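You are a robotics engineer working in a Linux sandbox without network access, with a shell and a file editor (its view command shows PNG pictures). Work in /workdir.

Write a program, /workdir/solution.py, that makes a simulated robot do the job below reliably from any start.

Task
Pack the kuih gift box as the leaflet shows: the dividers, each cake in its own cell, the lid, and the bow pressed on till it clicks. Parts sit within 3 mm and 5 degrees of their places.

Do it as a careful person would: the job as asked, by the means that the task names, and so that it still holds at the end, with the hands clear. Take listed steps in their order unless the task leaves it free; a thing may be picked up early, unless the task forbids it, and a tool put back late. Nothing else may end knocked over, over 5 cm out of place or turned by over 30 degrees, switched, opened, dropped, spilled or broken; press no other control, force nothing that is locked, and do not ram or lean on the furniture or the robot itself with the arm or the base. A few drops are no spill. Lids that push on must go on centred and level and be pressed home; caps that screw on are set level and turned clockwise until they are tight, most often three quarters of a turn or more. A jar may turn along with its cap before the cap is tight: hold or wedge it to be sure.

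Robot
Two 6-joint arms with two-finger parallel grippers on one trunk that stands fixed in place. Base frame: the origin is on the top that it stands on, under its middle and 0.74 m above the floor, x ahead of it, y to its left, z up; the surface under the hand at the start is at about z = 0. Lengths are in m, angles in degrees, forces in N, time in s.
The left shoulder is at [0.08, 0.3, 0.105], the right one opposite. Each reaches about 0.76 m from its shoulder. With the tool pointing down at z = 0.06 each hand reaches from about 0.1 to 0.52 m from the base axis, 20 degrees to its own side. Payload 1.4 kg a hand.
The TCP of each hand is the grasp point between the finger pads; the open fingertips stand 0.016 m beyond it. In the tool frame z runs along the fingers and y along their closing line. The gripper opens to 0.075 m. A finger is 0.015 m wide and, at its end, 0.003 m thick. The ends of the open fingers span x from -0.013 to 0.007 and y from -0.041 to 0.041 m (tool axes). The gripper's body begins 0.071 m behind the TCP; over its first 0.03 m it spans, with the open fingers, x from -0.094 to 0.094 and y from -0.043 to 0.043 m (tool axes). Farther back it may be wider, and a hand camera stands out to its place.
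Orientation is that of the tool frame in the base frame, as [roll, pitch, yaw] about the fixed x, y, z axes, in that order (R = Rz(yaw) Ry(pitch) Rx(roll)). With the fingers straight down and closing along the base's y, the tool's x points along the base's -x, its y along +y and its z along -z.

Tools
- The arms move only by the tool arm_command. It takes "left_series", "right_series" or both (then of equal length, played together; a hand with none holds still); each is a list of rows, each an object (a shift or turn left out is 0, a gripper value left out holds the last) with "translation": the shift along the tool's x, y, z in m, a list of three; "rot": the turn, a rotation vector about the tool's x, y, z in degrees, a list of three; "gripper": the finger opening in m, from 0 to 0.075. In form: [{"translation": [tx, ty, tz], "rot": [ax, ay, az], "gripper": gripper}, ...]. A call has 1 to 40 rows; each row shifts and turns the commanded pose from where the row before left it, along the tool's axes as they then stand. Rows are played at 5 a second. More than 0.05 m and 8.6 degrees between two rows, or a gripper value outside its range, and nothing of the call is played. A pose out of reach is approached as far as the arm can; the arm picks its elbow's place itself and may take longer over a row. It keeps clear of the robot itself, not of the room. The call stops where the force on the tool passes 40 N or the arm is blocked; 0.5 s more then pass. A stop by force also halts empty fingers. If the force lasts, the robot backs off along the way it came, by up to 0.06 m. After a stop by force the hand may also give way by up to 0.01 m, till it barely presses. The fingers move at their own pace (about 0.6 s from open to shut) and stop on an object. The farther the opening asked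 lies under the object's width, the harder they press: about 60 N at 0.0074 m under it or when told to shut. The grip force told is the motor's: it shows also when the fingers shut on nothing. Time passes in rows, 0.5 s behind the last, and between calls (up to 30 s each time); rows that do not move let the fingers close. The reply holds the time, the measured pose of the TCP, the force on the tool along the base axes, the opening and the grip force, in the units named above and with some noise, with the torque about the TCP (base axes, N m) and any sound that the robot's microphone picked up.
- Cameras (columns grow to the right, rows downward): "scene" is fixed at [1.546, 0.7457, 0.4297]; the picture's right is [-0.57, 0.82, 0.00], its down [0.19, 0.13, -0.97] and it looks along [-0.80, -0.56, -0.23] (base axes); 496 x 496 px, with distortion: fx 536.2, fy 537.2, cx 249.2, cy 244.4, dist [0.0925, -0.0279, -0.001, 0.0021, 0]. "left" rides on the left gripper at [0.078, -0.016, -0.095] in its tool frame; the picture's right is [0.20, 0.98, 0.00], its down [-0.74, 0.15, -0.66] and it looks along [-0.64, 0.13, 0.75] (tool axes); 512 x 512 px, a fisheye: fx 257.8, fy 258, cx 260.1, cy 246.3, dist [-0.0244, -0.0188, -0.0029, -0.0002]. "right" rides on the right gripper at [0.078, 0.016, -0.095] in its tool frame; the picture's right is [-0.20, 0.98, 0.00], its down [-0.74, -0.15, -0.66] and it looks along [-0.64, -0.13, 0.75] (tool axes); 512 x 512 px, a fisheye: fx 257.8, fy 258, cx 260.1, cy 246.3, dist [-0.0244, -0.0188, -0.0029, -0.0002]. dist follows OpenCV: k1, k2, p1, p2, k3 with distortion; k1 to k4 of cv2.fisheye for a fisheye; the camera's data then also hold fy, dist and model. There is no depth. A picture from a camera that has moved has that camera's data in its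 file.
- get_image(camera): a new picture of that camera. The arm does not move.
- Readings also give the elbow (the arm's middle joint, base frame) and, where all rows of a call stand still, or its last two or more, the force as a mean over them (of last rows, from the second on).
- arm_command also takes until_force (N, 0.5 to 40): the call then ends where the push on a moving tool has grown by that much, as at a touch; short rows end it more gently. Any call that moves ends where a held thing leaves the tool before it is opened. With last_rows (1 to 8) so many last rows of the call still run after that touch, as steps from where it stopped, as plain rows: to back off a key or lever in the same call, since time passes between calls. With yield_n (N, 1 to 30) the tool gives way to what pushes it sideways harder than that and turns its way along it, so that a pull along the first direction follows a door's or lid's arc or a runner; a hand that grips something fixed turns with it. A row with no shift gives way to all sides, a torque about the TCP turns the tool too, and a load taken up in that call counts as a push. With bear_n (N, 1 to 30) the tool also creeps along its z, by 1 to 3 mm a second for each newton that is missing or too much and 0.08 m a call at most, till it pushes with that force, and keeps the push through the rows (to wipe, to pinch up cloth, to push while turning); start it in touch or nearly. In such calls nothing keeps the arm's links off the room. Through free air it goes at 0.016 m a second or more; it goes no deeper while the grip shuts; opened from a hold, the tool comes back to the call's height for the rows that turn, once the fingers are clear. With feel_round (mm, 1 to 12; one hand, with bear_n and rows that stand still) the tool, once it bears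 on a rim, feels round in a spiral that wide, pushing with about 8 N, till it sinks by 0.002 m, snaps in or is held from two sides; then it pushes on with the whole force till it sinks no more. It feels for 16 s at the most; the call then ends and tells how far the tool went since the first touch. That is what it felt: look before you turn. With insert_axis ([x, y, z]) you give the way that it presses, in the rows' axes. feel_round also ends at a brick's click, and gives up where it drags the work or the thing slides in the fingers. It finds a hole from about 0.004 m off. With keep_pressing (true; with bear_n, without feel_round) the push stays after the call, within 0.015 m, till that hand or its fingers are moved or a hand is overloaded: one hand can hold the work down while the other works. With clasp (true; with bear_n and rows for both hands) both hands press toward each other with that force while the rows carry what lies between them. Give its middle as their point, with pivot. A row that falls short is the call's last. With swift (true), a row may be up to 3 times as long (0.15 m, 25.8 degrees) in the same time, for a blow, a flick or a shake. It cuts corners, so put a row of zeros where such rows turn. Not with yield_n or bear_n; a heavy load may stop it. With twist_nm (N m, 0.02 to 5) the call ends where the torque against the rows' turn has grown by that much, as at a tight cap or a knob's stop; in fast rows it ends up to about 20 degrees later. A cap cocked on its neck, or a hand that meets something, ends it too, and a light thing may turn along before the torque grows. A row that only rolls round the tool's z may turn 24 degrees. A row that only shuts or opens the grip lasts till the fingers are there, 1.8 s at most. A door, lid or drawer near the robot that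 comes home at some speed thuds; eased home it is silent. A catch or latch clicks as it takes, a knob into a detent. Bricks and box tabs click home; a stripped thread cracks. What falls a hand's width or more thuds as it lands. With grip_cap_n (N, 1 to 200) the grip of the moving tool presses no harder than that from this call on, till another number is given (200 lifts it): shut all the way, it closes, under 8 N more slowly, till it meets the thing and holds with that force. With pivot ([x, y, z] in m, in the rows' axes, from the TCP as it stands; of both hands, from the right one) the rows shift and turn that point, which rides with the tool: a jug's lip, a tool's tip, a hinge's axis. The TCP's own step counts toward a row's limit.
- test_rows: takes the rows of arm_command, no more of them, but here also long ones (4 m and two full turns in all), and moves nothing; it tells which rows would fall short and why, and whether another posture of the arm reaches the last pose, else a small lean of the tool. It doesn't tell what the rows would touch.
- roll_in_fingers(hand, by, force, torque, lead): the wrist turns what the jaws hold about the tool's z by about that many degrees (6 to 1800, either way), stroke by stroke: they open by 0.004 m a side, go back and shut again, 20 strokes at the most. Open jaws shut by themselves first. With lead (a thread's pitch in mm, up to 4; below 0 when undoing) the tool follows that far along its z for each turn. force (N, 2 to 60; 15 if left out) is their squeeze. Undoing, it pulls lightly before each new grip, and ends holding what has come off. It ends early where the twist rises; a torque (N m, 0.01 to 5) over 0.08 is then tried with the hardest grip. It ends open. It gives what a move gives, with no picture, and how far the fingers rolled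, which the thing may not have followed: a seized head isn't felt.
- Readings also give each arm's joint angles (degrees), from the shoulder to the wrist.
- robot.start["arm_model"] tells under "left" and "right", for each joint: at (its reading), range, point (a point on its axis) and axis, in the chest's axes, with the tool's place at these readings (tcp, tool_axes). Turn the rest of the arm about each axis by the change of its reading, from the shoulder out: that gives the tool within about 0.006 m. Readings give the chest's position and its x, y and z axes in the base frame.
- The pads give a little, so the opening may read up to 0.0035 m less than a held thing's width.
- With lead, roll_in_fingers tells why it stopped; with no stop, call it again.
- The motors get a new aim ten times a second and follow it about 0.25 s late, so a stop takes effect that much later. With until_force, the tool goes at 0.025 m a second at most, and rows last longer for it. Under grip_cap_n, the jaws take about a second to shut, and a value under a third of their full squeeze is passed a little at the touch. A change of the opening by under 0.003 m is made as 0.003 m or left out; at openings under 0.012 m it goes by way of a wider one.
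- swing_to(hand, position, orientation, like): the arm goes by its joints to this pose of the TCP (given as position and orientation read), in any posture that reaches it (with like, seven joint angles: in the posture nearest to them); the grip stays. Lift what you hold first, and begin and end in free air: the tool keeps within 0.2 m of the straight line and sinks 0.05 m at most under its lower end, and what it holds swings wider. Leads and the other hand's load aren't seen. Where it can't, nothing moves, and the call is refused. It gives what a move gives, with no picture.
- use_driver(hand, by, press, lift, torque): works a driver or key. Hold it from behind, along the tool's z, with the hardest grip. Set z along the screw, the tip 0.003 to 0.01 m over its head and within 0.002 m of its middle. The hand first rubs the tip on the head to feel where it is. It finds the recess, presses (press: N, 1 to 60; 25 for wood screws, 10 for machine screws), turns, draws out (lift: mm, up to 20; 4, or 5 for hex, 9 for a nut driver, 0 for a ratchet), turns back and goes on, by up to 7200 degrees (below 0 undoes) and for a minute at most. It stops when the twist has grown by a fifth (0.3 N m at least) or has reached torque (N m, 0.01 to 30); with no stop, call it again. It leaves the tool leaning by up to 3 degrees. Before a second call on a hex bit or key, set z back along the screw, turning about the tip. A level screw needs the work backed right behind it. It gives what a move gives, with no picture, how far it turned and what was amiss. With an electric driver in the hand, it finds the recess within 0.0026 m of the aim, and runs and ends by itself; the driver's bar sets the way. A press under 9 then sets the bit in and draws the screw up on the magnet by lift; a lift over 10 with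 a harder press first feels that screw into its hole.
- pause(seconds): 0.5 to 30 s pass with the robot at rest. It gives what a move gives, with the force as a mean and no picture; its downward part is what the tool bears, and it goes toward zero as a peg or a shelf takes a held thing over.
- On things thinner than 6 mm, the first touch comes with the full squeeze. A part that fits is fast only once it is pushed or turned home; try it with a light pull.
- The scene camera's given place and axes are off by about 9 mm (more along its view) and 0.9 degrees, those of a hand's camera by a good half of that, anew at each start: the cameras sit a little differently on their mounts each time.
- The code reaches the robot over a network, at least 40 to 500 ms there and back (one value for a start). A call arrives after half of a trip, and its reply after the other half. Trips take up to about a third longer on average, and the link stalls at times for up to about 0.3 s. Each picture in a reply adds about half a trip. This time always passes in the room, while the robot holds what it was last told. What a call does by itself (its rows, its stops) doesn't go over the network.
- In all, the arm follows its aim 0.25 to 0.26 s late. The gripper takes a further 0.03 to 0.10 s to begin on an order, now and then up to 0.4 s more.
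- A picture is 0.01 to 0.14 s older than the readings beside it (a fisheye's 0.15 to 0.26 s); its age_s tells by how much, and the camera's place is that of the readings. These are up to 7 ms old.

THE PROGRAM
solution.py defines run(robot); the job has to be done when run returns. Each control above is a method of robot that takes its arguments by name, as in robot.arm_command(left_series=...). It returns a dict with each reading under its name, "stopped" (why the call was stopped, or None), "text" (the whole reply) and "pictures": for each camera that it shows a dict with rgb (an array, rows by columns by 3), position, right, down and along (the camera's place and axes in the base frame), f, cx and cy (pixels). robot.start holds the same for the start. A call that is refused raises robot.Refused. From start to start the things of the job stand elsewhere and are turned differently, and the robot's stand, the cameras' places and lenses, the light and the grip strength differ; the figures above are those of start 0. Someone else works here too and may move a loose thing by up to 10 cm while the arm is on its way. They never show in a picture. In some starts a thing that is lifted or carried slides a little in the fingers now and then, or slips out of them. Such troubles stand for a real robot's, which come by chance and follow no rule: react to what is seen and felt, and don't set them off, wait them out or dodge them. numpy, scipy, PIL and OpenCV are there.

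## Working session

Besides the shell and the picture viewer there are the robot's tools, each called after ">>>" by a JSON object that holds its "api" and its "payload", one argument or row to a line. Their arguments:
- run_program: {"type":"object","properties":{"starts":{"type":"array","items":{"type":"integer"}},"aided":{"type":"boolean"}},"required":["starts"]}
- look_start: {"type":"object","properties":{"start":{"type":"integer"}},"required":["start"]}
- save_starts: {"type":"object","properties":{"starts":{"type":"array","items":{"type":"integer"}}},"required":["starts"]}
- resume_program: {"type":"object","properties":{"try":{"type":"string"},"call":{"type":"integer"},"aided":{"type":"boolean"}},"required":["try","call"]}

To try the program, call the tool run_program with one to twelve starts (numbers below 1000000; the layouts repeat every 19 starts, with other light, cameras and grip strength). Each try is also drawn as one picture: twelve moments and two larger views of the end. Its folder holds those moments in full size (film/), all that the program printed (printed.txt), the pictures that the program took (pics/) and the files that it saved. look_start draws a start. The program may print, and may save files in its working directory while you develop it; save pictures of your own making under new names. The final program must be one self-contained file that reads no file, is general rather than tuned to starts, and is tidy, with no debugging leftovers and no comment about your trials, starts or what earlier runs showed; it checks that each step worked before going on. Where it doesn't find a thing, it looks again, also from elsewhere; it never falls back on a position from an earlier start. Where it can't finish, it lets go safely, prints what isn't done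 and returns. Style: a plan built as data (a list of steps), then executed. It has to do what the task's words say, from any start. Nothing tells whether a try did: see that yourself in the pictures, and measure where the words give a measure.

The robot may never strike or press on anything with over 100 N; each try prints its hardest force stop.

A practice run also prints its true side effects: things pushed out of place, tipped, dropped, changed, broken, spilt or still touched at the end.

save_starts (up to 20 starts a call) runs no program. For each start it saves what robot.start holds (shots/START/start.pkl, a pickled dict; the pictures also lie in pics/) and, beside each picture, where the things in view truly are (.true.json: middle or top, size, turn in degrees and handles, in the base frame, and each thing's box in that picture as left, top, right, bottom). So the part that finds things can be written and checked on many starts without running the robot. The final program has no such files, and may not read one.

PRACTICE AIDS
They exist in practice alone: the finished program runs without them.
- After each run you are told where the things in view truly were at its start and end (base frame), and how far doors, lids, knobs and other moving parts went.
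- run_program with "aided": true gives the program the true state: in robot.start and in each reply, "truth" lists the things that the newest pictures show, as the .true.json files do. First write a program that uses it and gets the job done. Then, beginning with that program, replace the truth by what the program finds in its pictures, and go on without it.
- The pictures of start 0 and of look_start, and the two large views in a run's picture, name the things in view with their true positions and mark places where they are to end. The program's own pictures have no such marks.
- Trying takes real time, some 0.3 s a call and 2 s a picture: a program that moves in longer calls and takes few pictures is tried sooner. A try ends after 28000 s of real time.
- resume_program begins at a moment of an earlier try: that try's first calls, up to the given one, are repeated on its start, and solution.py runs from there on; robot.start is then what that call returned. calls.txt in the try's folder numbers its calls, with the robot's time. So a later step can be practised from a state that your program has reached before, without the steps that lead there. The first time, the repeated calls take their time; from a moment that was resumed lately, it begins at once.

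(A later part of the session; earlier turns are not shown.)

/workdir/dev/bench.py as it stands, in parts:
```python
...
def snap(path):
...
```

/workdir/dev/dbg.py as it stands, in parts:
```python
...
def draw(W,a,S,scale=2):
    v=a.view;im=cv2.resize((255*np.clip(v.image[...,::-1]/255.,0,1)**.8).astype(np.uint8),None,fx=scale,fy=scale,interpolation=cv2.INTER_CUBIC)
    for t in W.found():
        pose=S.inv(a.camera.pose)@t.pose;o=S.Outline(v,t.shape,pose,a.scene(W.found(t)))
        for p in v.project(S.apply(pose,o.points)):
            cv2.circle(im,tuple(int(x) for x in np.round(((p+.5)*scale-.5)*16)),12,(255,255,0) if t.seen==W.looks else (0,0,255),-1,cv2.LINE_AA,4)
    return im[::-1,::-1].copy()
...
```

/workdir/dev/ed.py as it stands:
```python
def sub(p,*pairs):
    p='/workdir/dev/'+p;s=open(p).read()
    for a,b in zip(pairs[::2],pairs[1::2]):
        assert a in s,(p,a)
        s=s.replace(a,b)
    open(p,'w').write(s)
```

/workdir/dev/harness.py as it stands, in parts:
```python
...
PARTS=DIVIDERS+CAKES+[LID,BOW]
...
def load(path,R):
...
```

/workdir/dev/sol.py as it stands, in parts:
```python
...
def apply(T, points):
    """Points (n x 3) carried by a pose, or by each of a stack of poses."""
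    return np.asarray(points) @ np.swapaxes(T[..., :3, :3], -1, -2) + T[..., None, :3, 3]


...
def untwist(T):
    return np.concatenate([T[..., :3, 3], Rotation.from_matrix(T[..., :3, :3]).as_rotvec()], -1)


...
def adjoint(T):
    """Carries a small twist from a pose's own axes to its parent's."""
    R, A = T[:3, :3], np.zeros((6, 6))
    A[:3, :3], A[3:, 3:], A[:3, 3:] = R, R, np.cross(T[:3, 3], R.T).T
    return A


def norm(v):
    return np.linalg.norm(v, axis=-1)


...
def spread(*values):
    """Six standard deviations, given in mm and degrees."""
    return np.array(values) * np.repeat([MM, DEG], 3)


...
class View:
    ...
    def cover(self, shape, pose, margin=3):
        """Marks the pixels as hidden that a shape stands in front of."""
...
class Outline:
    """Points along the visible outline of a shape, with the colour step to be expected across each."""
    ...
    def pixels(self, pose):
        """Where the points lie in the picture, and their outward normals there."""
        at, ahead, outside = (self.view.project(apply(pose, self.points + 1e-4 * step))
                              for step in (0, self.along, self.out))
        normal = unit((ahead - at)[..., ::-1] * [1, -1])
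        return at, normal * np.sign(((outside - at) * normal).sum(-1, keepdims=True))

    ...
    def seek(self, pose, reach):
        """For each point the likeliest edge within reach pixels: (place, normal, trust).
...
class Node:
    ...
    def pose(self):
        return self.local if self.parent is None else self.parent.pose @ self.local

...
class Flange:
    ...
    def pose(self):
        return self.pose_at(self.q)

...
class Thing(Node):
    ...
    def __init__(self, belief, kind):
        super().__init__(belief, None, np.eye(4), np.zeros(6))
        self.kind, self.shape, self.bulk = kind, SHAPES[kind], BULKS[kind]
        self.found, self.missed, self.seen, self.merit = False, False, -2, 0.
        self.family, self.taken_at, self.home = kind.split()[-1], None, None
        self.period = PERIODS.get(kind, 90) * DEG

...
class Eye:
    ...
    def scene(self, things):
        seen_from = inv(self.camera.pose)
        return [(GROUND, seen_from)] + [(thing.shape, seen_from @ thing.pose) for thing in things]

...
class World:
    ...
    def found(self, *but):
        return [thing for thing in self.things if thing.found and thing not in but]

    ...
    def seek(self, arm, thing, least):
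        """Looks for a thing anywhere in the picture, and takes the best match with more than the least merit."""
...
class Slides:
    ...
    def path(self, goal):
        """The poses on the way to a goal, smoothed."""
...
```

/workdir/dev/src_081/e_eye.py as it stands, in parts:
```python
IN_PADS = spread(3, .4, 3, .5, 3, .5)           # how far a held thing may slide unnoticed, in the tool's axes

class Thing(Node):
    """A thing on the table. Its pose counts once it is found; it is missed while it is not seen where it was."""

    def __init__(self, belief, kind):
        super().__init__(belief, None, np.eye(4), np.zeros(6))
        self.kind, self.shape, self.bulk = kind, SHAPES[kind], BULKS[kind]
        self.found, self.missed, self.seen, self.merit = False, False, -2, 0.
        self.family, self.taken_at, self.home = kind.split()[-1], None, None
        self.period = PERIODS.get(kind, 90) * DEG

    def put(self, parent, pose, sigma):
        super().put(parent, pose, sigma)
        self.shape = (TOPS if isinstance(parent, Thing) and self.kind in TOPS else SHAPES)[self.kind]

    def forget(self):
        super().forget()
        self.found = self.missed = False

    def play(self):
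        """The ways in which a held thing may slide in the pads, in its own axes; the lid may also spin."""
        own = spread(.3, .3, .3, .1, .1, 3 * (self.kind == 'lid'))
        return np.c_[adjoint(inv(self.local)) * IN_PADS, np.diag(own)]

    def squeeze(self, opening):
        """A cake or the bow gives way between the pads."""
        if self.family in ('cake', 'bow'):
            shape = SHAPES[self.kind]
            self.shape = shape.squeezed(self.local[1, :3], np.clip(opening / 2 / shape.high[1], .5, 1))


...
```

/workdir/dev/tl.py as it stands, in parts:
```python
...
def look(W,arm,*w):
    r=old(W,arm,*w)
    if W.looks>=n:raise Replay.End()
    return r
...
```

View /workdir/dev/v.png

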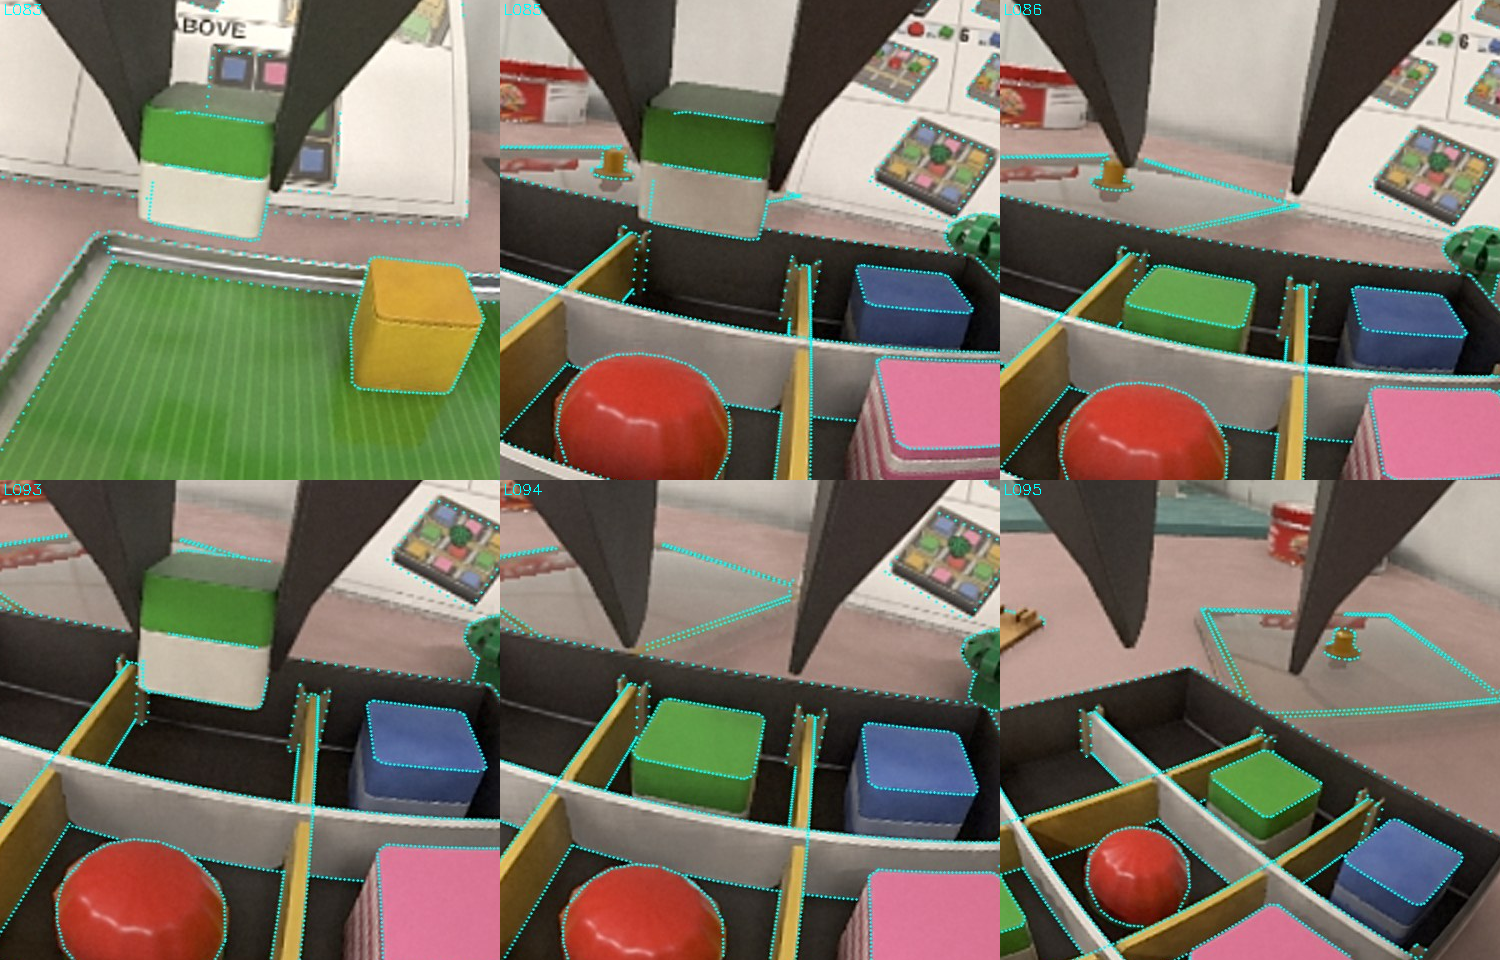

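```bash
cd /workdir/dev; cat snap.py b.sh; ls ../runs | tail -42 | tr '\n' ' '; du -sh ../runs; df -h /workdir /tmp | cat; sed -n 1,189p src/b_things.py
```

```text
"""snap.py RUN...: replays each step of a try and keeps the world as it was before every look at wanted things."""
from harness import *
os.makedirs('/workdir/snap',exist_ok=True);os.makedirs('/tmp/rp',exist_ok=True)
old=World.look;Packer.sits=Packer.sits.orig
for run in sys.argv[1:]:
    R=Replay(f'/workdir/runs/{run}/rec.pkl');count=0
    def look(W,arm,*w):
        global count
        if w and R.n<len(R.log) and R.log[R.n][0]=='get_image' and R.log[R.n][1]['camera']==arm.side:
            r=R.log[R.n][2];count+=1
            with open(f'/workdir/snap/{run}_{W.looks+1:03d}.pkl','wb') as f:
                pickle.dump((dict(pictures={arm.side:r['pictures'][arm.side]}),r.get('truth'),arm.side,[W.things.index(t) for t in w]),f);P(f).dump((0,W))
        return old(W,arm,*w)
    World.look=look
    import re;first=int(re.search(r'CK \w+ (\d+)',open(f'/workdir/runs/{run}/log.txt').read()).group(1))
    for k in range(int(os.environ.get('K0',2)),len(PLAN)):
        if not os.path.exists(f'/workdir/runs/{run}/ck_{k}.pkl'):continue
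        W=load(f'/workdir/runs/{run}/ck_{k}.pkl',R);R.n=CFG['base']-first;CFG.update(base=0,out='/tmp/rp',draw=False);LOG.clear()
        try:W.persist(PLAN[k].job,*PLAN[k].details)
        except (Replay.End,Setback) as e:pass
    print(run,count,flush=True)
#!/bin/bash
export OMP_NUM_THREADS=1 OPENBLAS_NUM_THREADS=1
python3 bench.py $1 0/2 "$2" $3 > /tmp/s1.txt 2>&1 & python3 bench.py $1 1/2 "$2" $3 > /tmp/s2.txt 2>&1; wait; cat /tmp/s1.txt /tmp/s2.txt | tail -5; python3 ba.py $1 1
070_start21 071_start28 071_start31 071_start32 071_start33 071_start34 071_start36 072_start22 072_start32 072_start34 072_start35 072_start37 072_start40 073_start100 073_start101 073_start102 073_start103 073_start104 073_start105 074_start105 075_start106 075_start107 075_start108 075_start109 075_start48 075_start56 076_start106 076_start107 076_start108 076_start109 076_start48 076_start56 077_start108 078_start108 079_start107 080_start107 081_start110 081_start111 081_start112 081_start113 081_start114 081_start115 11G	../runs
Filesystem      Size  Used Avail Use% Mounted on
/dev/vda        252G   16G   66G  20% /
/dev/vda        252G   16G   66G  20% /
# Colours as they look where the table has the first of them.
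COLOUR = dict(table=(185, 150, 140), far=(170, 168, 152), hand=(55, 52, 50), card=(50, 47, 44), floor=(58, 55, 52),
              rib=(140, 122, 75), wood=(100, 70, 36), lemon=(165, 122, 38), white=(175, 168, 152),
              gold=(175, 130, 45), steel=(130, 122, 115), leaf=(58, 98, 35), pink=(205, 100, 135),
              yellow=(160, 115, 30), blue=(78, 98, 158), green=(74, 135, 48), red=(160, 40, 28),
              rice=(125, 122, 102), shade=(60, 55, 45), ribbon=(32, 100, 55), paper=(205, 203, 190), print=(95, 92, 82))
STUFF = list(COLOUR)

PITCH = 61 * MM            # from cell to cell of the box
FLOOR = 6 * MM             # top of the box's floor
RIM = 38 * MM
LENGTH = 179 * MM          # of a divider
HEIGHT = 22 * MM
LID_SEAT = 26 * MM         # the lid's lower edge when it is on
LID_TOP = 16 * MM
STUD_FOOT = 17.6 * MM      # where the bow rests, over the lid's lower edge


def box_shape():
    wall = [(x, side * y, z) for side in (1, -1) for z in (3, 37.5) for x, y in ((90, 90), (92.6, 91), (91.8, 91.8))]
    ribs = [('rib', [(x, slot + side * y, z) for x in (85.2, 90)
                     for y, z in ((2.1, 6), (5, 6), (2.1, 24.8), (4.4, 29.8), (5, 29.8))])
            for slot in (-30.5, 30.5) for side in (1, -1)]
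    return Shape([('floor', brick((-90, 90), (-90, 90), (0, 6)), False)] + fourfold([('card', wall)] + ribs))


def divider_shape(stuff):
    return Shape([(stuff, [(side * x, y, z) for side in (1, -1) for y in (-1.5, 1.5)
                           for x, z in ((87, 0), (89.5, 2.3), (89.5, 20.5), (88, 22))])])


SLOTS = [(tint + ' divider', shift(0, y * MM, 6 * MM))
         for tint, y in (('yellow', -48), ('yellow', -16), ('white', 16), ('white', 48))]


def rack_shape():
    blocks = [('wood', brick((x - 10, x + 10), (y - 6.8, y + 6.8), (6, 13)), False)
              for x in (-62, 62) for y in (-48, -16, 16, 48)]
    return Shape([('wood', brick((-75.5, 75.5), (-59.5, 59.5), (0, 6)))] + blocks)


def cake_shape(*layers):
    return Shape([(stuff, slab(16, 2.1, zs)) for stuff, zs in layers])


def on_leaflet(u, v, out=0):
    """The point u mm from the leaflet's left edge and v mm up from its foot; x points out of its face."""
    return out - .485 * v, u - 214, .875 * v


STEP_PICTURES = [[(u + 102.5 * (k % 4), v - 88 * (k // 4)) for u, v in ((46, 249), (98, 237), (77, 191), (24, 207))]
                 for k in range(7)]
PICTURES = STEP_PICTURES + [[(90, 87), (158, 72), (133, 12), (66, 32)], [(283, 12), (352, 12), (352, 81), (283, 81)]]


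def leaflet_shape():
    board = [on_leaflet(*corner) for corner in brick((0, 428), (0, 303), (-3, 0))]
    return Shape([('paper', board)] + [('print', [on_leaflet(u, v, out) for u, v in picture for out in (0, .3)])
                                       for picture in PICTURES])


# A finger from its tip back: tool z, x of its back edge, and y of its inner and outer faces (mm).
FINGER = [(14, -1, .2, 2.7), (8, -10, .2, 3.8), (0, -17, .2, 5.3), (-9, -25.6, .8, 6.7), (-16, -31.7, 1.2, 8.7),
          (-28, -43, 2, 13.8), (-40, -52, 2.5, 18.7), (-49, -58, 2.5, 22.5), (-72, -75, 2.5, 24)]
FRONT = 7                  # tool x of the fingers' front faces (mm)


@functools.lru_cache(64)
def hand_shape(opening):
    """The gripper at an opening given in mm."""
    fingers = [('hand', [(x, side * (opening / 2 + y), z) for z, back, inner, outer in FINGER[i:i + 2]
                         for x, y in ((FRONT, 0), (FRONT, outer), (back, inner), (back, inner + 1))], i < 7)
               for side in (1, -1) for i in range(len(FINGER) - 1)]
    return Shape(fingers + [('hand', brick((-90, 8), (-70, 70), (-112, -64)), False),
                            ('hand', brick((-70, -7), (-32, 32), (-220, -112)), False)])


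@functools.lru_cache(64)
def hand_balls(opening, camera_y):
    """Balls (x, y, z, radius) that fill the gripper and its camera at an opening given in mm."""
    table, balls = np.array(FINGER, float)[::-1], []
    for z in (13, 8, 2, -5, -13, -23, -36, -52):
        back, outer = (np.interp(z, table[:, 0], table[:, column]) for column in (1, 3))
        for x, r in ((FRONT - outer / 2, outer / 2), ((FRONT + back) / 2, outer / 3), (back + 2, 2)):
            balls += [(x, side * (opening / 2 + r), z, r) for side in (1, -1)]
    balls += [(x, y, -88, 24) for x in (-68, -44, -20) for y in (-35, 0, 35)]
    balls += [(-44, 0, -125, 36), (-44, 0, -166, 42), (-80, 0, -166, 32)]
    balls += [(78, camera_y, -95, 16), (88, camera_y, -107, 16)]
    balls += [(52, camera_y, -112, 11), (26, camera_y / 2, -122, 11), (4, 0, -128, 14)]
    return np.array(balls) * MM


SHAPES = {
    'box': box_shape(),
    'yellow divider': divider_shape('lemon'),
    'white divider': divider_shape('white'),
    'rack': rack_shape(),
    'leaflet': leaflet_shape(),
    'tray': Shape([('leaf', brick((-102, 102), (-102, 102), (0, 3.3)))] + fourfold(
        [('steel', [(x, side * (x - 2), z) for side in (1, -1)
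                    for x, z in ((102, 0), (102, 4), (109, 11), (112, 10))])])),
    'pink cake': cake_shape(('pink', (0, 28))),
    'yellow cake': cake_shape(('yellow', (0, 28))),
    'blue cake': cake_shape(('blue', (0, 10)), ('rice', (10, 16)), ('blue', (16, 28))),
    'green cake': cake_shape(('rice', (0, 16)), ('green', (16, 28))),
    'red cake': Shape([('red', lathe([(15.9, 0), (17.5, 8), (16.7, 15), (13.4, 21), (5, 26)]))]),
    'lid': Shape(fourfold([('gold', [(x, side * x, z) for x in (87.6, 91.6) for side in (1, -1) for z in (16, 16.3)])])
                 + [('gold', lathe([(14.2, 16), (14.2, 17.6)])),
                    ('gold', lathe([(7.8, 17.6), (7.8, 31.3), (6.8, 32.3)]))]),
    'bow': Shape([('ribbon', lathe([(12.3, 0), (12.3, 17.2)])),
                  ('ribbon', lathe([(18, 17.2), (22.7, 22), (22.6, 27), (17, 32), (8, 36.8)]))]),
}

# The turn after which a thing looks the same again, where that is not a quarter turn.
PERIODS = {'yellow divider': 180, 'white divider': 180, 'rack': 180, 'leaflet': 360, 'red cake': 15, 'bow': 15}

# In its cell a cake's sides are in the shade, and its top is what shows.
TOPS = {tint + ' cake': Shape([(tint, slab(16, 2.1, (27.5, 28))), ('shade', slab(16, 2.1, (0, 27.5)), False)])
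        for tint in ('pink', 'yellow', 'blue', 'green')}

# What an arm has to keep clear of, where that is more than the eye makes out.
BULKS = {
    'lid': Shape([('gold', brick((-97, 97), (-97, 97), (0, 16))), ('gold', lathe([(8, 16), (8, 32)], 8))]),
    'leaflet': Shape([('paper', [on_leaflet(u, v, 2) for u in (-4, 432) for v in (0, 307)]
                       + brick([-195], (-216, 216), [0])),
                      ('far', brick((-400, -245), (-1500, 1500), (0, 1500)))]),
    'red cake': Shape([('red', lathe([(17.5, 0), (17.5, 26)], 8))]),
    'bow': Shape([('ribbon', lathe([(12.3, 0), (22.7, 20), (22.7, 30), (8, 37)], 8))]),
}
BULKS = SHAPES | BULKS
TRUNK = Shape([('hand', np.add(lathe([(50, 0), (50, 120)], 8), (30, 20, 0))),
               ('hand', np.add(lathe([(50, 120), (60, 900)], 8), (30, 20, 0)))]
              + [('hand', brick((0, 120), (y - 60, y + 60), (0, 90))) for y in (-300, 300)])


def square(half, z, count=4):
    """Points spread along the sides of a square."""
    side = [(half, y, z) for y in np.linspace(-half, half, 2 * count + 1)[1::2]]
    return np.concatenate([apply(about(2, k * np.pi / 2), side) for k in range(4)])


def ring(radius, z, count=12):
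    return lathe([(radius, z)], count)


def cake_look(tint):
    return 0, [(tint, True, ring(7, 22, 6)), (tint, False, ring(36, 14))]


def divider_look(tint):
    along = np.linspace(-70, 70, 8)
    return 180, [(tint, True, [(0, 0, 14)]), (tint, True, brick(along, [0], [14])),
                 (tint, False, brick(along, (-25, 25), [14])), (tint, False, brick((-115, 115), [0], [14]))]


def laden_box_look(load):
    tops = [(kind.split()[0], True, ring(7, 26, 6) + pose[:3, 3] / MM) for kind, pose in load if 'cake' in kind]
    return 360 if tops else 90, [('table', False, ring(80, 20)), ('dark', True, square(85, 30, 3)),
                                 ('dark', False, square(125, 10)), *tops]


# How each kind is first spotted: the turn after which it repeats (0: no turn is tried), and rows of
# (tint, whether these points have it, points in mm). The first row holds for any turn.
LOOKS = {
    'box': (0, [('dark', True, ring(75, 25)), ('dark', False, ring(145, 19, 24))]),
    'tray': (90, [('green', True, ring(40, 4) + ring(90, 4)), ('green', True, square(90, 4, 6)),
                  ('green', False, square(125, 8, 6))]),
    'full rack': (360, [('yellow', True, ring(30, 10)),
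                        ('yellow', True, brick((-50, -25, 0, 25, 50), (-48, -16), [20])),
                        ('pale', True, brick((-70, -35, 0, 35, 70), (16, 48), [22])),
                        ('table', True, brick((-115, 115), (-48, 0, 48), [10]) + brick((-50, 0, 50), (-90, 90), [8]))]),
    'rack': (360, [('yellow', True, ring(30, 6)), ('yellow', True, brick((-65, -25, 25, 65), (-50, 50), [6])),
                   ('table', True, brick((-105, 105), (-48, 0, 48), [0]) + brick((-50, 0, 50), (-88, 88), [0]))]),
    'lid': (90, [('yellow', True, ring(3, 24, 4)), ('gilt', True, square(91, 16, 8)), ('gilt', False, square(55, 16))]),
    'leaflet': (360, [('paper', True, [(-5, 0, 25)]), ('table', True, [(25, y, 0) for y in range(-200, 201, 50)]),
                      ('paper', False, [on_leaflet(*np.mean(picture, 0)) for picture in PICTURES]),
                      ('paper', True, [on_leaflet(*np.mean(picture, 0) + (du, 0)) for picture in PICTURES
                                       for du in (-50, 50)])]),
    'bow': (0, [('ribbon', True, ring(10, 25, 6)), ('ribbon', False, ring(42, 20))]),
    'green cake': (0, [('green', True, ring(7, 28, 6)), ('pale', True, brick([17], (-8, 0, 8), (5, 9, 13))),
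                       ('bright', True, ring(7, 28, 6))]),
    **{tint + ' cake': cake_look(tint) for tint in ('pink', 'yellow', 'blue', 'red')},
    'yellow divider': divider_look('yellow'),
    'white divider': divider_look('pale'),
}
# The tint of each stuff, and the share of its pixels that usually shows it.
TINT_OF = dict(card=('dark', .7), lemon=('yellow', .9), white=('pale', .55), gold=('gilt', .55), leaf=('green', .7),
               pink=('pink', .55), yellow=('yellow', .95), blue=('blue', .9), green=('green', .9), rice=('pale', .7),
               red=('red', .85), ribbon=('ribbon', .8), paper=('pale', .95), wood=('yellow', .9))
```

```bash
cd /workdir/dev; ls ../snap | cut -d_ -f1,2 | uniq -c | tr '\n' ' '; cat bench.py; (OMP_NUM_THREADS=1 K0=10 python3 snap.py 081_start110 081_start111 081_start112 > /tmp/s1.txt 2>&1 &  OMP_NUM_THREADS=1 K0=10 python3 snap.py 081_start113 081_start114 081_start115 > /tmp/s2.txt 2>&1; wait); tail -n 3 /tmp/s1.txt /tmp/s2.txt
```

```text
     95 064_start0      93 064_start10      99 064_start11      81 064_start16     102 064_start3      72 064_start7      92 065_start20      61 065_start21     104 065_start23     108 065_start24     125 065_start25      92 065_start27     120 071_start28     121 071_start31     143 071_start32     119 071_start33     124 071_start34     136 071_start36      19 074_start105      16 076_start106       7 076_start107      16 076_start109      16 076_start48      16 076_start56      36 079_start107 """bench.py OUT PART/PARTS [pattern] [neg]: looks again at kept snapshots with the current code."""
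from harness import *
import glob,zlib
NAMES=dict(bow='bow',lid='lid',box='gift box')
MID=dict(bow=.018,lid=.016,box=.019)
def miss(truth,kind,pose,vec=False):
    fam=kind.split()[-1];key=NAMES.get(kind) or (kind if fam=='divider' else kind.split()[0])
    c=[x for x in truth if key in x['name'] and (fam!='cake' or 'cake' in x['name'])]
    if kind in('rack','tray','leaflet'):return np.nan
    est=apply(pose,[(0,0,MID.get(kind,.011 if fam=='divider' else .013 if 'red' in kind else .014))])[0]
    d=min([est-x['centre']-CUR['off'] for x in c]+[np.array([.5,0,0])],key=norm)
    if vec:return d
    if fam=='divider':d=d-.8*pose[:3,0]*(d@pose[:3,0])
    return norm(d)*1e3
class Still:
    Refused=Replay.Refused
    def __init__(s,r):s.r=s.start=r
    def get_image(s,camera):return s.r
def snap(path):
    f=open(path,'rb');r,truth,side,wanted=pickle.load(f);R=Still(r)
    class Un(pickle.Unpickler):
        def persistent_load(s,i):return PARTS[i] if isinstance(i,int) else dict(robot=R,none=None,reply=r)[i]
    W=Un(f).load()[1]
    for t in W.things:t.shape,t.bulk=(TOPS if t.parent is W.box and t.kind in TOPS else SHAPES)[t.kind],BULKS[t.kind]
    for a in W.arms:a.merits=[]
    for t in W.things:t.period=PERIODS.get(t.kind,90)*DEG
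    return W,W.arms[side=='right'],[W.things[k] for k in wanted],truth
def where(W,t):return 'held' if W.holder(t) else 'box' if t.parent is W.box else 'free'
World.look=World.look.orig;judge=World.judge.orig;CUR={};JUD=[]
def j(W,arm,node,shape,others,slack,*a):
    m=judge(W,arm,node,shape,others,slack,*a);t=CUR['seek'] if node is W.probe else node;node.latest=dbg.Brief(m)
    if t in CUR['wanted'] and m.length>0:
        JUD.append(dict(snap=CUR['snap'],neg=CUR['neg'],kind=t.kind,where=where(W,t),probe=node is W.probe,share=m.share,crisp=m.crisp,length=m.length,area=m.area,agrees=m.agrees,merit=m.merit,
            err=miss(CUR['truth'],t.kind,node.pose@twist(m.offset)),moved=norm(m.offset[:3])*1e3,extra=EXTRA(arm,m,shape,inv(arm.camera.pose)@node.pose@twist(m.offset),others)))
    return m
EXTRA=lambda *a:None
World.judge=j;seek=World.seek
def s(W,arm,thing,least):CUR['seek']=thing;return seek(W,arm,thing,least)
World.seek=s
def one(path,neg=False):
    W,arm,wanted,truth=snap(path);name=os.path.basename(path)[:-4];rng=np.random.default_rng(zlib.crc32(name.encode()))
    CUR['off']=0;ds=[miss(truth,t.kind,t.pose,True) for t in W.found() if t.family in('cake','box','bow','lid')];ds=[d for d in ds if norm(d)<.022]
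    if ds:CUR['off']=np.median(ds,0)
    if neg:
        t=wanted[0]
        if t.parent not in (None,W.rack) and not W.holder(t):return W,arm,[]
        a=rng.uniform(0,7);d=rng.uniform(.015,.07);wanted=[t]
        if W.holder(t):
            if t.family=='divider':return W,arm,[]
            return W,arm,[]
        t.local=t.local@flat(d*np.cos(a),d*np.sin(a),rng.uniform(-.4,.4))
    CUR.update(snap=name,neg=neg,wanted=wanted,truth=truth);before=[t.pose for t in wanted];W.look(arm,*wanted)
    return W,arm,[dict(snap=name,neg=neg,kind=t.kind,where=where(W,t),seen=t.seen==W.looks,missed=t.missed,merit=t.merit,err=miss(truth,t.kind,t.pose),err0=miss(truth,t.kind,p),jump=norm((t.pose-p)[:3,3])*1e3,told=dbg.tracks(W,[t])) for t,p in zip(wanted,before)]
def all_(out,part,pattern='*',neg=''):
    a,b=map(int,part.split('/'));res=[]
    for k,p in enumerate(sorted(glob.glob(f'/workdir/snap/{pattern}.pkl'))[a::b]):
        res+=one(p)[2]
        if neg:res+=one(p,True)[2]
    pickle.dump((res,JUD),open(f'/tmp/{out}_{a}.pkl','wb'))
if __name__=='__main__':all_(*sys.argv[1:])
==> /tmp/s1.txt <==
Setback: there is no way to take the yellow cake to its place
Setback: there is no way to take the yellow cake to its place
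081_start112 97

==> /tmp/s2.txt <==
Setback: the red cake does not sit right
081_start114 80
081_start115 72
```

```bash
cd /workdir/dev; cat > ih.py <<'E'
"""ih.py OUT PART/PARTS [pattern]: follows held cakes through the kept snapshots, and compares with the truth over the box."""
from bench import *
def sequences(pattern):
    seqs=[];last=None
    for p in sorted(glob.glob(f'/workdir/snap/{pattern}.pkl')):
        W,arm,wanted,truth=snap(p)
        t=arm.held
        if t is not None and t.family=='cake' and t in wanted:
            key=(p[:-8],W.things.index(t),t.taken_at.tobytes() if getattr(t,'taken_at',None) is not None else 0)
            if key!=last or W.looks>n+1:seqs.append([])
            seqs[-1].append(p);last=key;n=W.looks
    return [s for s in seqs if len(s)>=3]
def rel(W,arm,t,truth,local):
    box=[x for x in truth if x['name']=='gift box' or 'gift box' in x['name'] and 'lid' not in x['name']]
    if not box:return None
    est=apply(arm.pose@local,[(0,0,.013 if 'red' in t.kind else .014)])[0]-apply(W.box.pose,[(0,0,.019)])[0]
    c=[np.array(x['centre'])-box[0]['centre'] for x in truth if 'cake' in x['name'] and t.kind.split()[0] in x['name']]
    if not c:return None
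    d=min([est-x for x in c],key=norm);y=arm.pose[:3,1]*[1,1,0];y/=norm(y)
    return np.array([d@np.cross(y,[0,0,1]),d@y,d[2]])*1e3
def run(seq,draw=None):
    for k,p in enumerate(seq[:3]):
        W,arm,wanted,truth=snap(p);t=arm.held;t.family='cake';C=W.belief.cover
        if k==0:first=t.local
        else:t.local=local;C[t.slot]=0;C[:,t.slot]=0;C[t.slot,t.slot]=cov
        CUR.update(snap=p,neg=False,wanted=[],truth=truth);W.look(arm,*wanted)
        local,cov=t.local,W.belief.cover[t.slot,t.slot].copy()
    if draw:cv2.imwrite(draw,dbg.draw(W,arm,sol))
    a,b=rel(W,arm,t,truth,first),rel(W,arm,t,truth,local)
    tilt=np.arccos(-inv(first)[2,2])/DEG
    return a is not None and dict(snap=os.path.basename(p)[:-4],kind=t.kind,tilt=tilt,prior=a,est=b,turn=untwist(local@inv(first))[3:]/DEG,merit=t.merit,seq=seq)
if __name__=='__main__':
    if not os.path.exists('/tmp/seqs.pkl'):pickle.dump(sequences('0[78]1*'),open('/tmp/seqs.pkl','wb'))
    a,b=map(int,sys.argv[2].split('/'))
    res=[r for s in pickle.load(open('/tmp/seqs.pkl','rb'))[a::b] if (r:=run(s))]
    pickle.dump(res,open(f'/tmp/{sys.argv[1]}_{a}.pkl','wb'))
E
cat > iha.py <<'E'
import pickle,sys,numpy as np
np.set_printoptions(precision=1,suppress=True,linewidth=200)
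R=sum((pickle.load(open(f'/tmp/{sys.argv[1]}_{a}.pkl','rb')) for a in (0,1)),[])
for k in sorted({r['kind'] for r in R}):
  for lo,hi in((0,25),(25,60)):
    S=[r for r in R if r['kind']==k and lo<=r['tilt']<hi]
    if S:
        P,E=(np.array([r[n] for r in S]) for n in('prior','est'));T=np.array([r['turn'] for r in S])
        print('%-6s %2d n%2d'%(k[:-5],lo,len(S)),'prior',np.median(P,0),P.std(0),'est',np.median(E,0),E.std(0),'turn',np.median(T[:,1]).round(1),T[:,1].std().round(1),'merit %.2f'%np.mean([r['merit'] for r in S]))
P,E=(np.array([r[n] for r in R]) for n in('prior','est'))
print('rms prior',np.sqrt((P**2).mean(0)).round(2).tolist(),'est',np.sqrt((E**2).mean(0)).round(2).tolist())
if len(sys.argv)>2:
    for r in sorted(R,key=lambda r:r['snap']):
        if max(np.linalg.norm(r['prior'][:2]),np.linalg.norm(r['est'][:2]),abs(r['prior'][2])/1.5)>float(sys.argv[2]):print(r['snap'],r['kind'][:-5],'%.0f'%r['tilt'],r['prior'],r['est'],r['turn'],'%.2f'%r['merit'])
E
cat > ih.sh <<'E'
#!/bin/bash
export OMP_NUM_THREADS=1 OPENBLAS_NUM_THREADS=1
python3 ih.py $1 0/2 > /tmp/s1.txt 2>&1 & python3 ih.py $1 1/2 > /tmp/s2.txt 2>&1; wait; cat /tmp/s1.txt /tmp/s2.txt | tail -5; python3 iha.py $1 $2
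E
chmod +x ih.sh; rm -f /tmp/seqs.pkl; python3 -c "
from ih import *
s=sequences('0[78]1*');pickle.dump(s,open('/tmp/seqs.pkl','wb'));print(len(s));print([x['name'] for x in snap(s[0][-1])[3]])"; time ./ih.sh i0 2.2
```

```text
115
['gift box', 'yellow divider', 'yellow divider', 'white divider', 'white divider', 'yellow tapioca cake', 'pink layer cake', 'blue rice cake', 'green rice cake', 'red bean cake', 'green rice cake', 'blue rice cake', 'pink layer cake', 'yellow tapioca cake', 'clear lid', 'ribbon bow']
blue    0 n13 prior [ 0.2 -0.   0.1] [0.6 0.4 1.4] est [0.6 0.  0.1] [0.6 0.4 0.5] turn 0.6 0.3 merit 0.91
blue   25 n10 prior [-0.2 -0.3  0.3] [0.8 0.5 1.4] est [-0.  -0.3  0.1] [0.7 0.5 0.4] turn 0.6 0.5 merit 0.91
green   0 n21 prior [ 0.  -0.1  0.1] [0.6 0.7 2.4] est [ 0.5 -0.1 -0.5] [0.6 0.6 0.9] turn -1.4 0.6 merit 0.91
green  25 n10 prior [0.8 0.2 0.2] [1.1 0.4 0.7] est [ 3.1  0.2 -1. ] [4.  0.9 1.8] turn -2.9 4.3 merit 0.90
pink    0 n18 prior [ 0.4 -0.3  0.1] [0.6 0.6 1.5] est [ 0.4 -0.3 -0.1] [0.5 0.5 0.7] turn 0.3 0.4 merit 0.84
pink   25 n 5 prior [ 0.1 -0.3  0.2] [0.6 0.8 1.6] est [ 0.1 -0.3  0.4] [0.7 0.8 1. ] turn 0.4 0.7 merit 0.85
red     0 n10 prior [ 0.7 -0.4 -0.5] [0.5 0.4 0.8] est [-0.3 -0.4  0.2] [1.6 0.5 1.4] turn -0.0 1.7 merit 0.85
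red    25 n 3 prior [-0.1  0.3  0.4] [0.6 0.1 0.5] est [-0.3  0.2  0.7] [0.6 0.1 0.3] turn -0.0 2.6 merit 0.82
yellow  0 n20 prior [ 0.3  0.1 -0. ] [0.9 0.5 1.6] est [ 0.5  0.1 -0.1] [1.  0.5 0.6] turn 0.5 0.7 merit 0.91
yellow 25 n 5 prior [ 0.4 -0.1  1.2] [12.2  3.8  0.9] est [-0.1 -0.1  0.4] [12.1  3.8  1.2] turn 1.0 0.2 merit 0.93
rms prior [2.94, 1.02, 1.76] est [3.39, 1.05, 1.11]
071_start28_067 pink 12 [0.6 0.8 3.4] [0.5 0.8 1.7] [ 0.   0.8 -0. ] 0.71
071_start31_089 green 12 [ 0.4 -0.7  4.8] [-0.5 -0.6  0.9] [-0.  -0.9 -0. ] 0.93
071_start31_101 blue 12 [-0.1 -0.   3.8] [-0.1  0.   1.2] [-0.  -0.  -0.1] 0.91
071_start33_086 green 20 [ 0.8 -1.8  2.1] [ 1.4 -1.7  1.7] [-0.  -1.4  0. ] 0.88
071_start33_093 green 20 [ 1.4 -0.3  8.3] [ 0.5 -0.2  0.4] [ 0.1 -3.9  0.1] 0.94
071_start36_112 yellow 20 [-1.4  0.3  4.3] [-2.5  0.2  1. ] [ 0.   2.7 -0.1] 0.94
081_start110_100 green 35 [-2.5 -0.2 -0.1] [ 3.3 -1.1 -1.8] [ 0.2 -2.9 -0.1] 0.89
081_start110_108 green 35 [ 1.1 -0.9  2. ] [ 3.5 -2.  -0.4] [ 0.3 -3.  -0.2] 0.91
081_start112_085 green 35 [ 0.7  0.2 -0.1] [15.8  0.7 -6.7] [ 0.  11.4 -0.1] 0.90
081_start112_093 green 35 [ 0.8 -0.1  0.2] [ 3.6 -0.  -1. ] [ 0.1 -3.4  0. ] 0.91
081_start112_101 green 35 [ 1.6 -0.1  0.1] [ 2.5 -0.1 -0.5] [-0.  -2.8  0. ] 0.87
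081_start112_109 green 35 [0.2 0.3 0.4] [ 3.4  0.3 -0.9] [ 0.1 -3.6 -0. ] 0.91
081_start112_117 green 35 [ 0.7  0.7 -0.2] [ 3.   1.5 -1.6] [-0.  -3.   0.1] 0.91
081_start112_137 pink 35 [-1.  -0.3  3.6] [-0.7 -0.3  0.3] [-0.   1.3  0. ] 0.78
081_start112_143 yellow 35 [30.3  9.2  1.2] [30.   9.1  1.5] [ 0.   0.5 -0. ] 0.91
081_start113_079 green 20 [-0.  -1.2  4.9] [-0.1 -1.1  0.1] [ 0.  -1.6 -0. ] 0.93
081_start114_083 red 12 [ 0.4 -0.7  0.4] [-4.1 -0.6  4. ] [-0.   1.7 -0. ] 0.81
081_start115_047 yellow 12 [ 2.3 -0.2  5.2] [ 1.8 -0.4 -0.6] [-0.1 -1.   0.1] 0.92
081_start115_065 red 8 [ 0.  -0.7 -1. ] [-2.8 -1.2  2.7] [ 0.4  1.  -0.1] 0.86
081_start115_083 blue 28 [-1.  -0.3  4.5] [-1.2 -0.3  0.8] [-0. -1.  0.] 0.86
081_start115_089 pink 12 [0.9 0.5 5.4] [0.4 0.3 0.3] [0.  2.1 0. ] 0.90
real	1m32.923s
user	2m53.770s
sys	0m2.225s
```

```bash
cd /workdir/dev; python3 - <<'E'
from ed import sub
sub('src/e_eye.py','''        """The ways in which a held thing may slide in the pads, in its own axes; the lid may also spin."""
        own = spread(.3, .3, .3, .1, .1, 3 * (self.kind == 'lid'))
        return np.c_[adjoint(inv(self.local)) * IN_PADS, np.diag(own)]
''','''        """The ways in which a held thing may slide in the pads, in its own axes.

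        A cake hangs straight under the pads and does little but sink; the lid may also spin.
        """
        cake = self.family == 'cake'
        own = spread(.3, .3, 3 if cake else .3, .1, .1, 3 * (self.kind == 'lid'))
        return np.c_[adjoint(inv(self.local)) * (CAKE_IN_PADS if cake else IN_PADS), np.diag(own)]
''')
sub('src/e_eye.py','''

class Thing(Node):''','''
CAKE_IN_PADS = spread(.6, .4, .6, .5, 1, .5)


class Thing(Node):''')
E
python3 build.py; ./ih.sh i1 2.0
```

```text
blue    0 n13 prior [ 0.2 -0.   0.1] [0.6 0.4 1.4] est [0.6 0.  0.1] [0.6 0.4 0.7] turn 0.6 0.2 merit 0.91
blue   25 n10 prior [-0.2 -0.3  0.3] [0.8 0.5 1.4] est [ 0.  -0.3  0.1] [0.8 0.5 0.4] turn 0.6 0.4 merit 0.91
green   0 n21 prior [ 0.  -0.1  0.1] [0.6 0.7 2.4] est [ 0.4 -0.1 -0.5] [0.6 0.6 0.8] turn -1.4 0.5 merit 0.92
green  25 n10 prior [0.8 0.2 0.2] [1.1 0.4 0.7] est [ 2.3  0.2 -0.4] [1.4 0.7 0.4] turn -2.6 0.7 merit 0.90
pink    0 n18 prior [ 0.4 -0.3  0.1] [0.6 0.6 1.5] est [ 0.4 -0.3 -0.1] [0.5 0.5 0.7] turn 0.3 0.2 merit 0.84
pink   25 n 5 prior [ 0.1 -0.3  0.2] [0.6 0.8 1.6] est [ 0.1 -0.3  0.4] [0.7 0.8 1. ] turn 0.4 0.6 merit 0.85
red     0 n10 prior [ 0.7 -0.4 -0.5] [0.5 0.4 0.8] est [ 0.1 -0.4  0.4] [1.3 0.4 1.1] turn -0.2 0.5 merit 0.84
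red    25 n 3 prior [-0.1  0.3  0.4] [0.6 0.1 0.5] est [-0.2  0.3  1. ] [0.6 0.1 0.2] turn -0.0 0.1 merit 0.82
yellow  0 n20 prior [ 0.3  0.1 -0. ] [0.9 0.5 1.5] est [ 0.5  0.1 -0.1] [0.9 0.5 0.7] turn 0.5 0.3 merit 0.91
yellow 25 n 5 prior [ 0.4 -0.1  1.2] [12.2  3.8  0.9] est [-0.1 -0.1  0.4] [12.1  3.8  1.2] turn 1.0 0.2 merit 0.93
rms prior [2.94, 1.02, 1.76] est [3.0, 1.03, 0.87]
071_start28_067 pink 12 [0.6 0.8 3.4] [0.6 0.8 1.6] [ 0.   0.8 -0. ] 0.70
071_start31_089 green 12 [ 0.4 -0.7  4.8] [-0.2 -0.6  0.6] [-0.  -0.9 -0. ] 0.93
071_start31_101 blue 12 [-0.1 -0.   3.8] [-0.2  0.   2. ] [-0.   0.4 -0. ] 0.92
071_start33_062 yellow 20 [ 1.8  0.6 -0.1] [ 2.   0.7 -0.1] [-0.   0.2  0. ] 0.88
071_start33_086 green 20 [ 0.8 -1.8  2.2] [ 1.4 -1.7  1.8] [-0.  -1.3  0. ] 0.89
071_start33_093 green 20 [ 1.4 -0.3  8.3] [ 0.3 -0.2  0.5] [ 0.1 -3.5  0.2] 0.92
071_start34_101 blue 20 [-0.2  0.8  3.2] [0.3 1.  0.8] [-0.   0.2  0. ] 0.89
071_start36_112 yellow 20 [-1.4  0.3  4.3] [-1.5  0.2  0.3] [-0.   1.1 -0.1] 0.94
081_start110_100 green 35 [-2.5 -0.2 -0.1] [-1.7 -0.1 -0.1] [-0.  -1.1  0. ] 0.84
081_start110_108 green 35 [ 1.1 -0.9  2. ] [ 3.  -1.9 -0.2] [ 0.3 -2.7 -0.3] 0.90
081_start111_120 yellow 35 [ 0.8 -1.1  3.2] [ 0.8 -1.2  3.2] [ 0.   1.1 -0. ] 0.94
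081_start112_085 green 35 [ 0.7  0.2 -0.1] [ 2.4  0.2 -0.4] [-0.  -1.9  0. ] 0.91
081_start112_093 green 35 [ 0.8 -0.1  0.2] [ 2.8  0.1 -0.7] [ 0.1 -2.9  0.1] 0.91
081_start112_101 green 35 [ 1.6 -0.1  0.1] [ 3.2 -0.1 -0.7] [-0.  -3.3  0.1] 0.88
081_start112_109 green 35 [0.2 0.3 0.5] [ 2.1  0.6 -0.3] [-0.  -3.1  0.2] 0.93
081_start112_117 green 35 [ 0.7  0.7 -0.2] [ 2.1  1.  -1.2] [ 0.3 -2.6  0.4] 0.93
081_start112_125 green 35 [1.  0.4 0.1] [ 3.3  0.5 -1. ] [ 0.3 -2.7  0.1] 0.91
081_start112_137 pink 35 [-1.  -0.3  3.6] [-0.7 -0.3  0.2] [-0.   1.2  0. ] 0.78
081_start112_143 yellow 35 [30.3  9.2  1.2] [30.   9.1  1.5] [ 0.   0.5 -0. ] 0.94
081_start113_079 green 20 [-0.  -1.2  4.9] [ 0.3 -1.1 -0.2] [ 0.  -1.7 -0. ] 0.93
081_start114_083 red 12 [ 0.4 -0.7  0.4] [-2.8 -0.6  2.8] [ 0.  -0.3 -0.1] 0.82
081_start115_047 yellow 12 [ 2.2 -0.2  5. ] [ 1.1 -0.2  1.9] [0.  0.8 0. ] 0.94
081_start115_065 red 8 [ 0.  -0.7 -1. ] [-2.5 -1.1  2.2] [ 0.3  1.3 -0.1] 0.86
081_start115_083 blue 28 [-1.  -0.3  4.5] [-1.2 -0.3  0.8] [-0.  -0.8 -0. ] 0.86
081_start115_089 pink 12 [0.9 0.5 5.4] [0.5 0.4 0.1] [0.1 0.7 0. ] 0.89
```

```bash
cd /workdir/dev; cat > t.py <<'E'
from ih import *
S=pickle.load(open('/tmp/seqs.pkl','rb'));tiles=[]
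for n in sys.argv[1:]:
    seq=next(s for s in S if n in s[2])
    W,arm,wanted,truth=snap(seq[0]);first=arm.held.local
    W,arm,wanted,truth=snap(seq[2]);t=arm.held;t.family='cake';CUR.update(snap=0,neg=False,wanted=[],truth=truth);W.look(arm,*wanted)
    pose=inv(arm.camera.local)@first
    o=Outline(arm.view,t.shape,pose,arm.scene(W.found(t)));at,nr=o.pixels(pose);e,_,tr=o.seek(pose,3)
    c=at.mean(0).astype(int);x0,y0=c-48;rgb=W.robot.r['pictures'][arm.side]['rgb'][y0:y0+96,x0:x0+96,::-1]
    im=cv2.resize(rgb,None,fx=5,fy=5,interpolation=cv2.INTER_CUBIC)
    for p,q,w in zip(at,e,tr):
        cv2.circle(im,((p-[x0,y0]+.5)*5).astype(int).tolist(),1,(255,255,0),-1)
        if w>.3:cv2.circle(im,((q-[x0,y0]+.5)*5).astype(int).tolist(),1,(255,0,255),-1)
    cv2.putText(im,n,(3,14),0,.5,(0,255,255));tiles.append(im)
cv2.imwrite('v.png',np.vstack([np.hstack(tiles[k:k+3]) for k in range(0,len(tiles),3)]))
E
cp t.py ihv.py; python3 ihv.py 112_093 112_125 33_086 114_083 115_065 111_120
```

```text
(no output)
```

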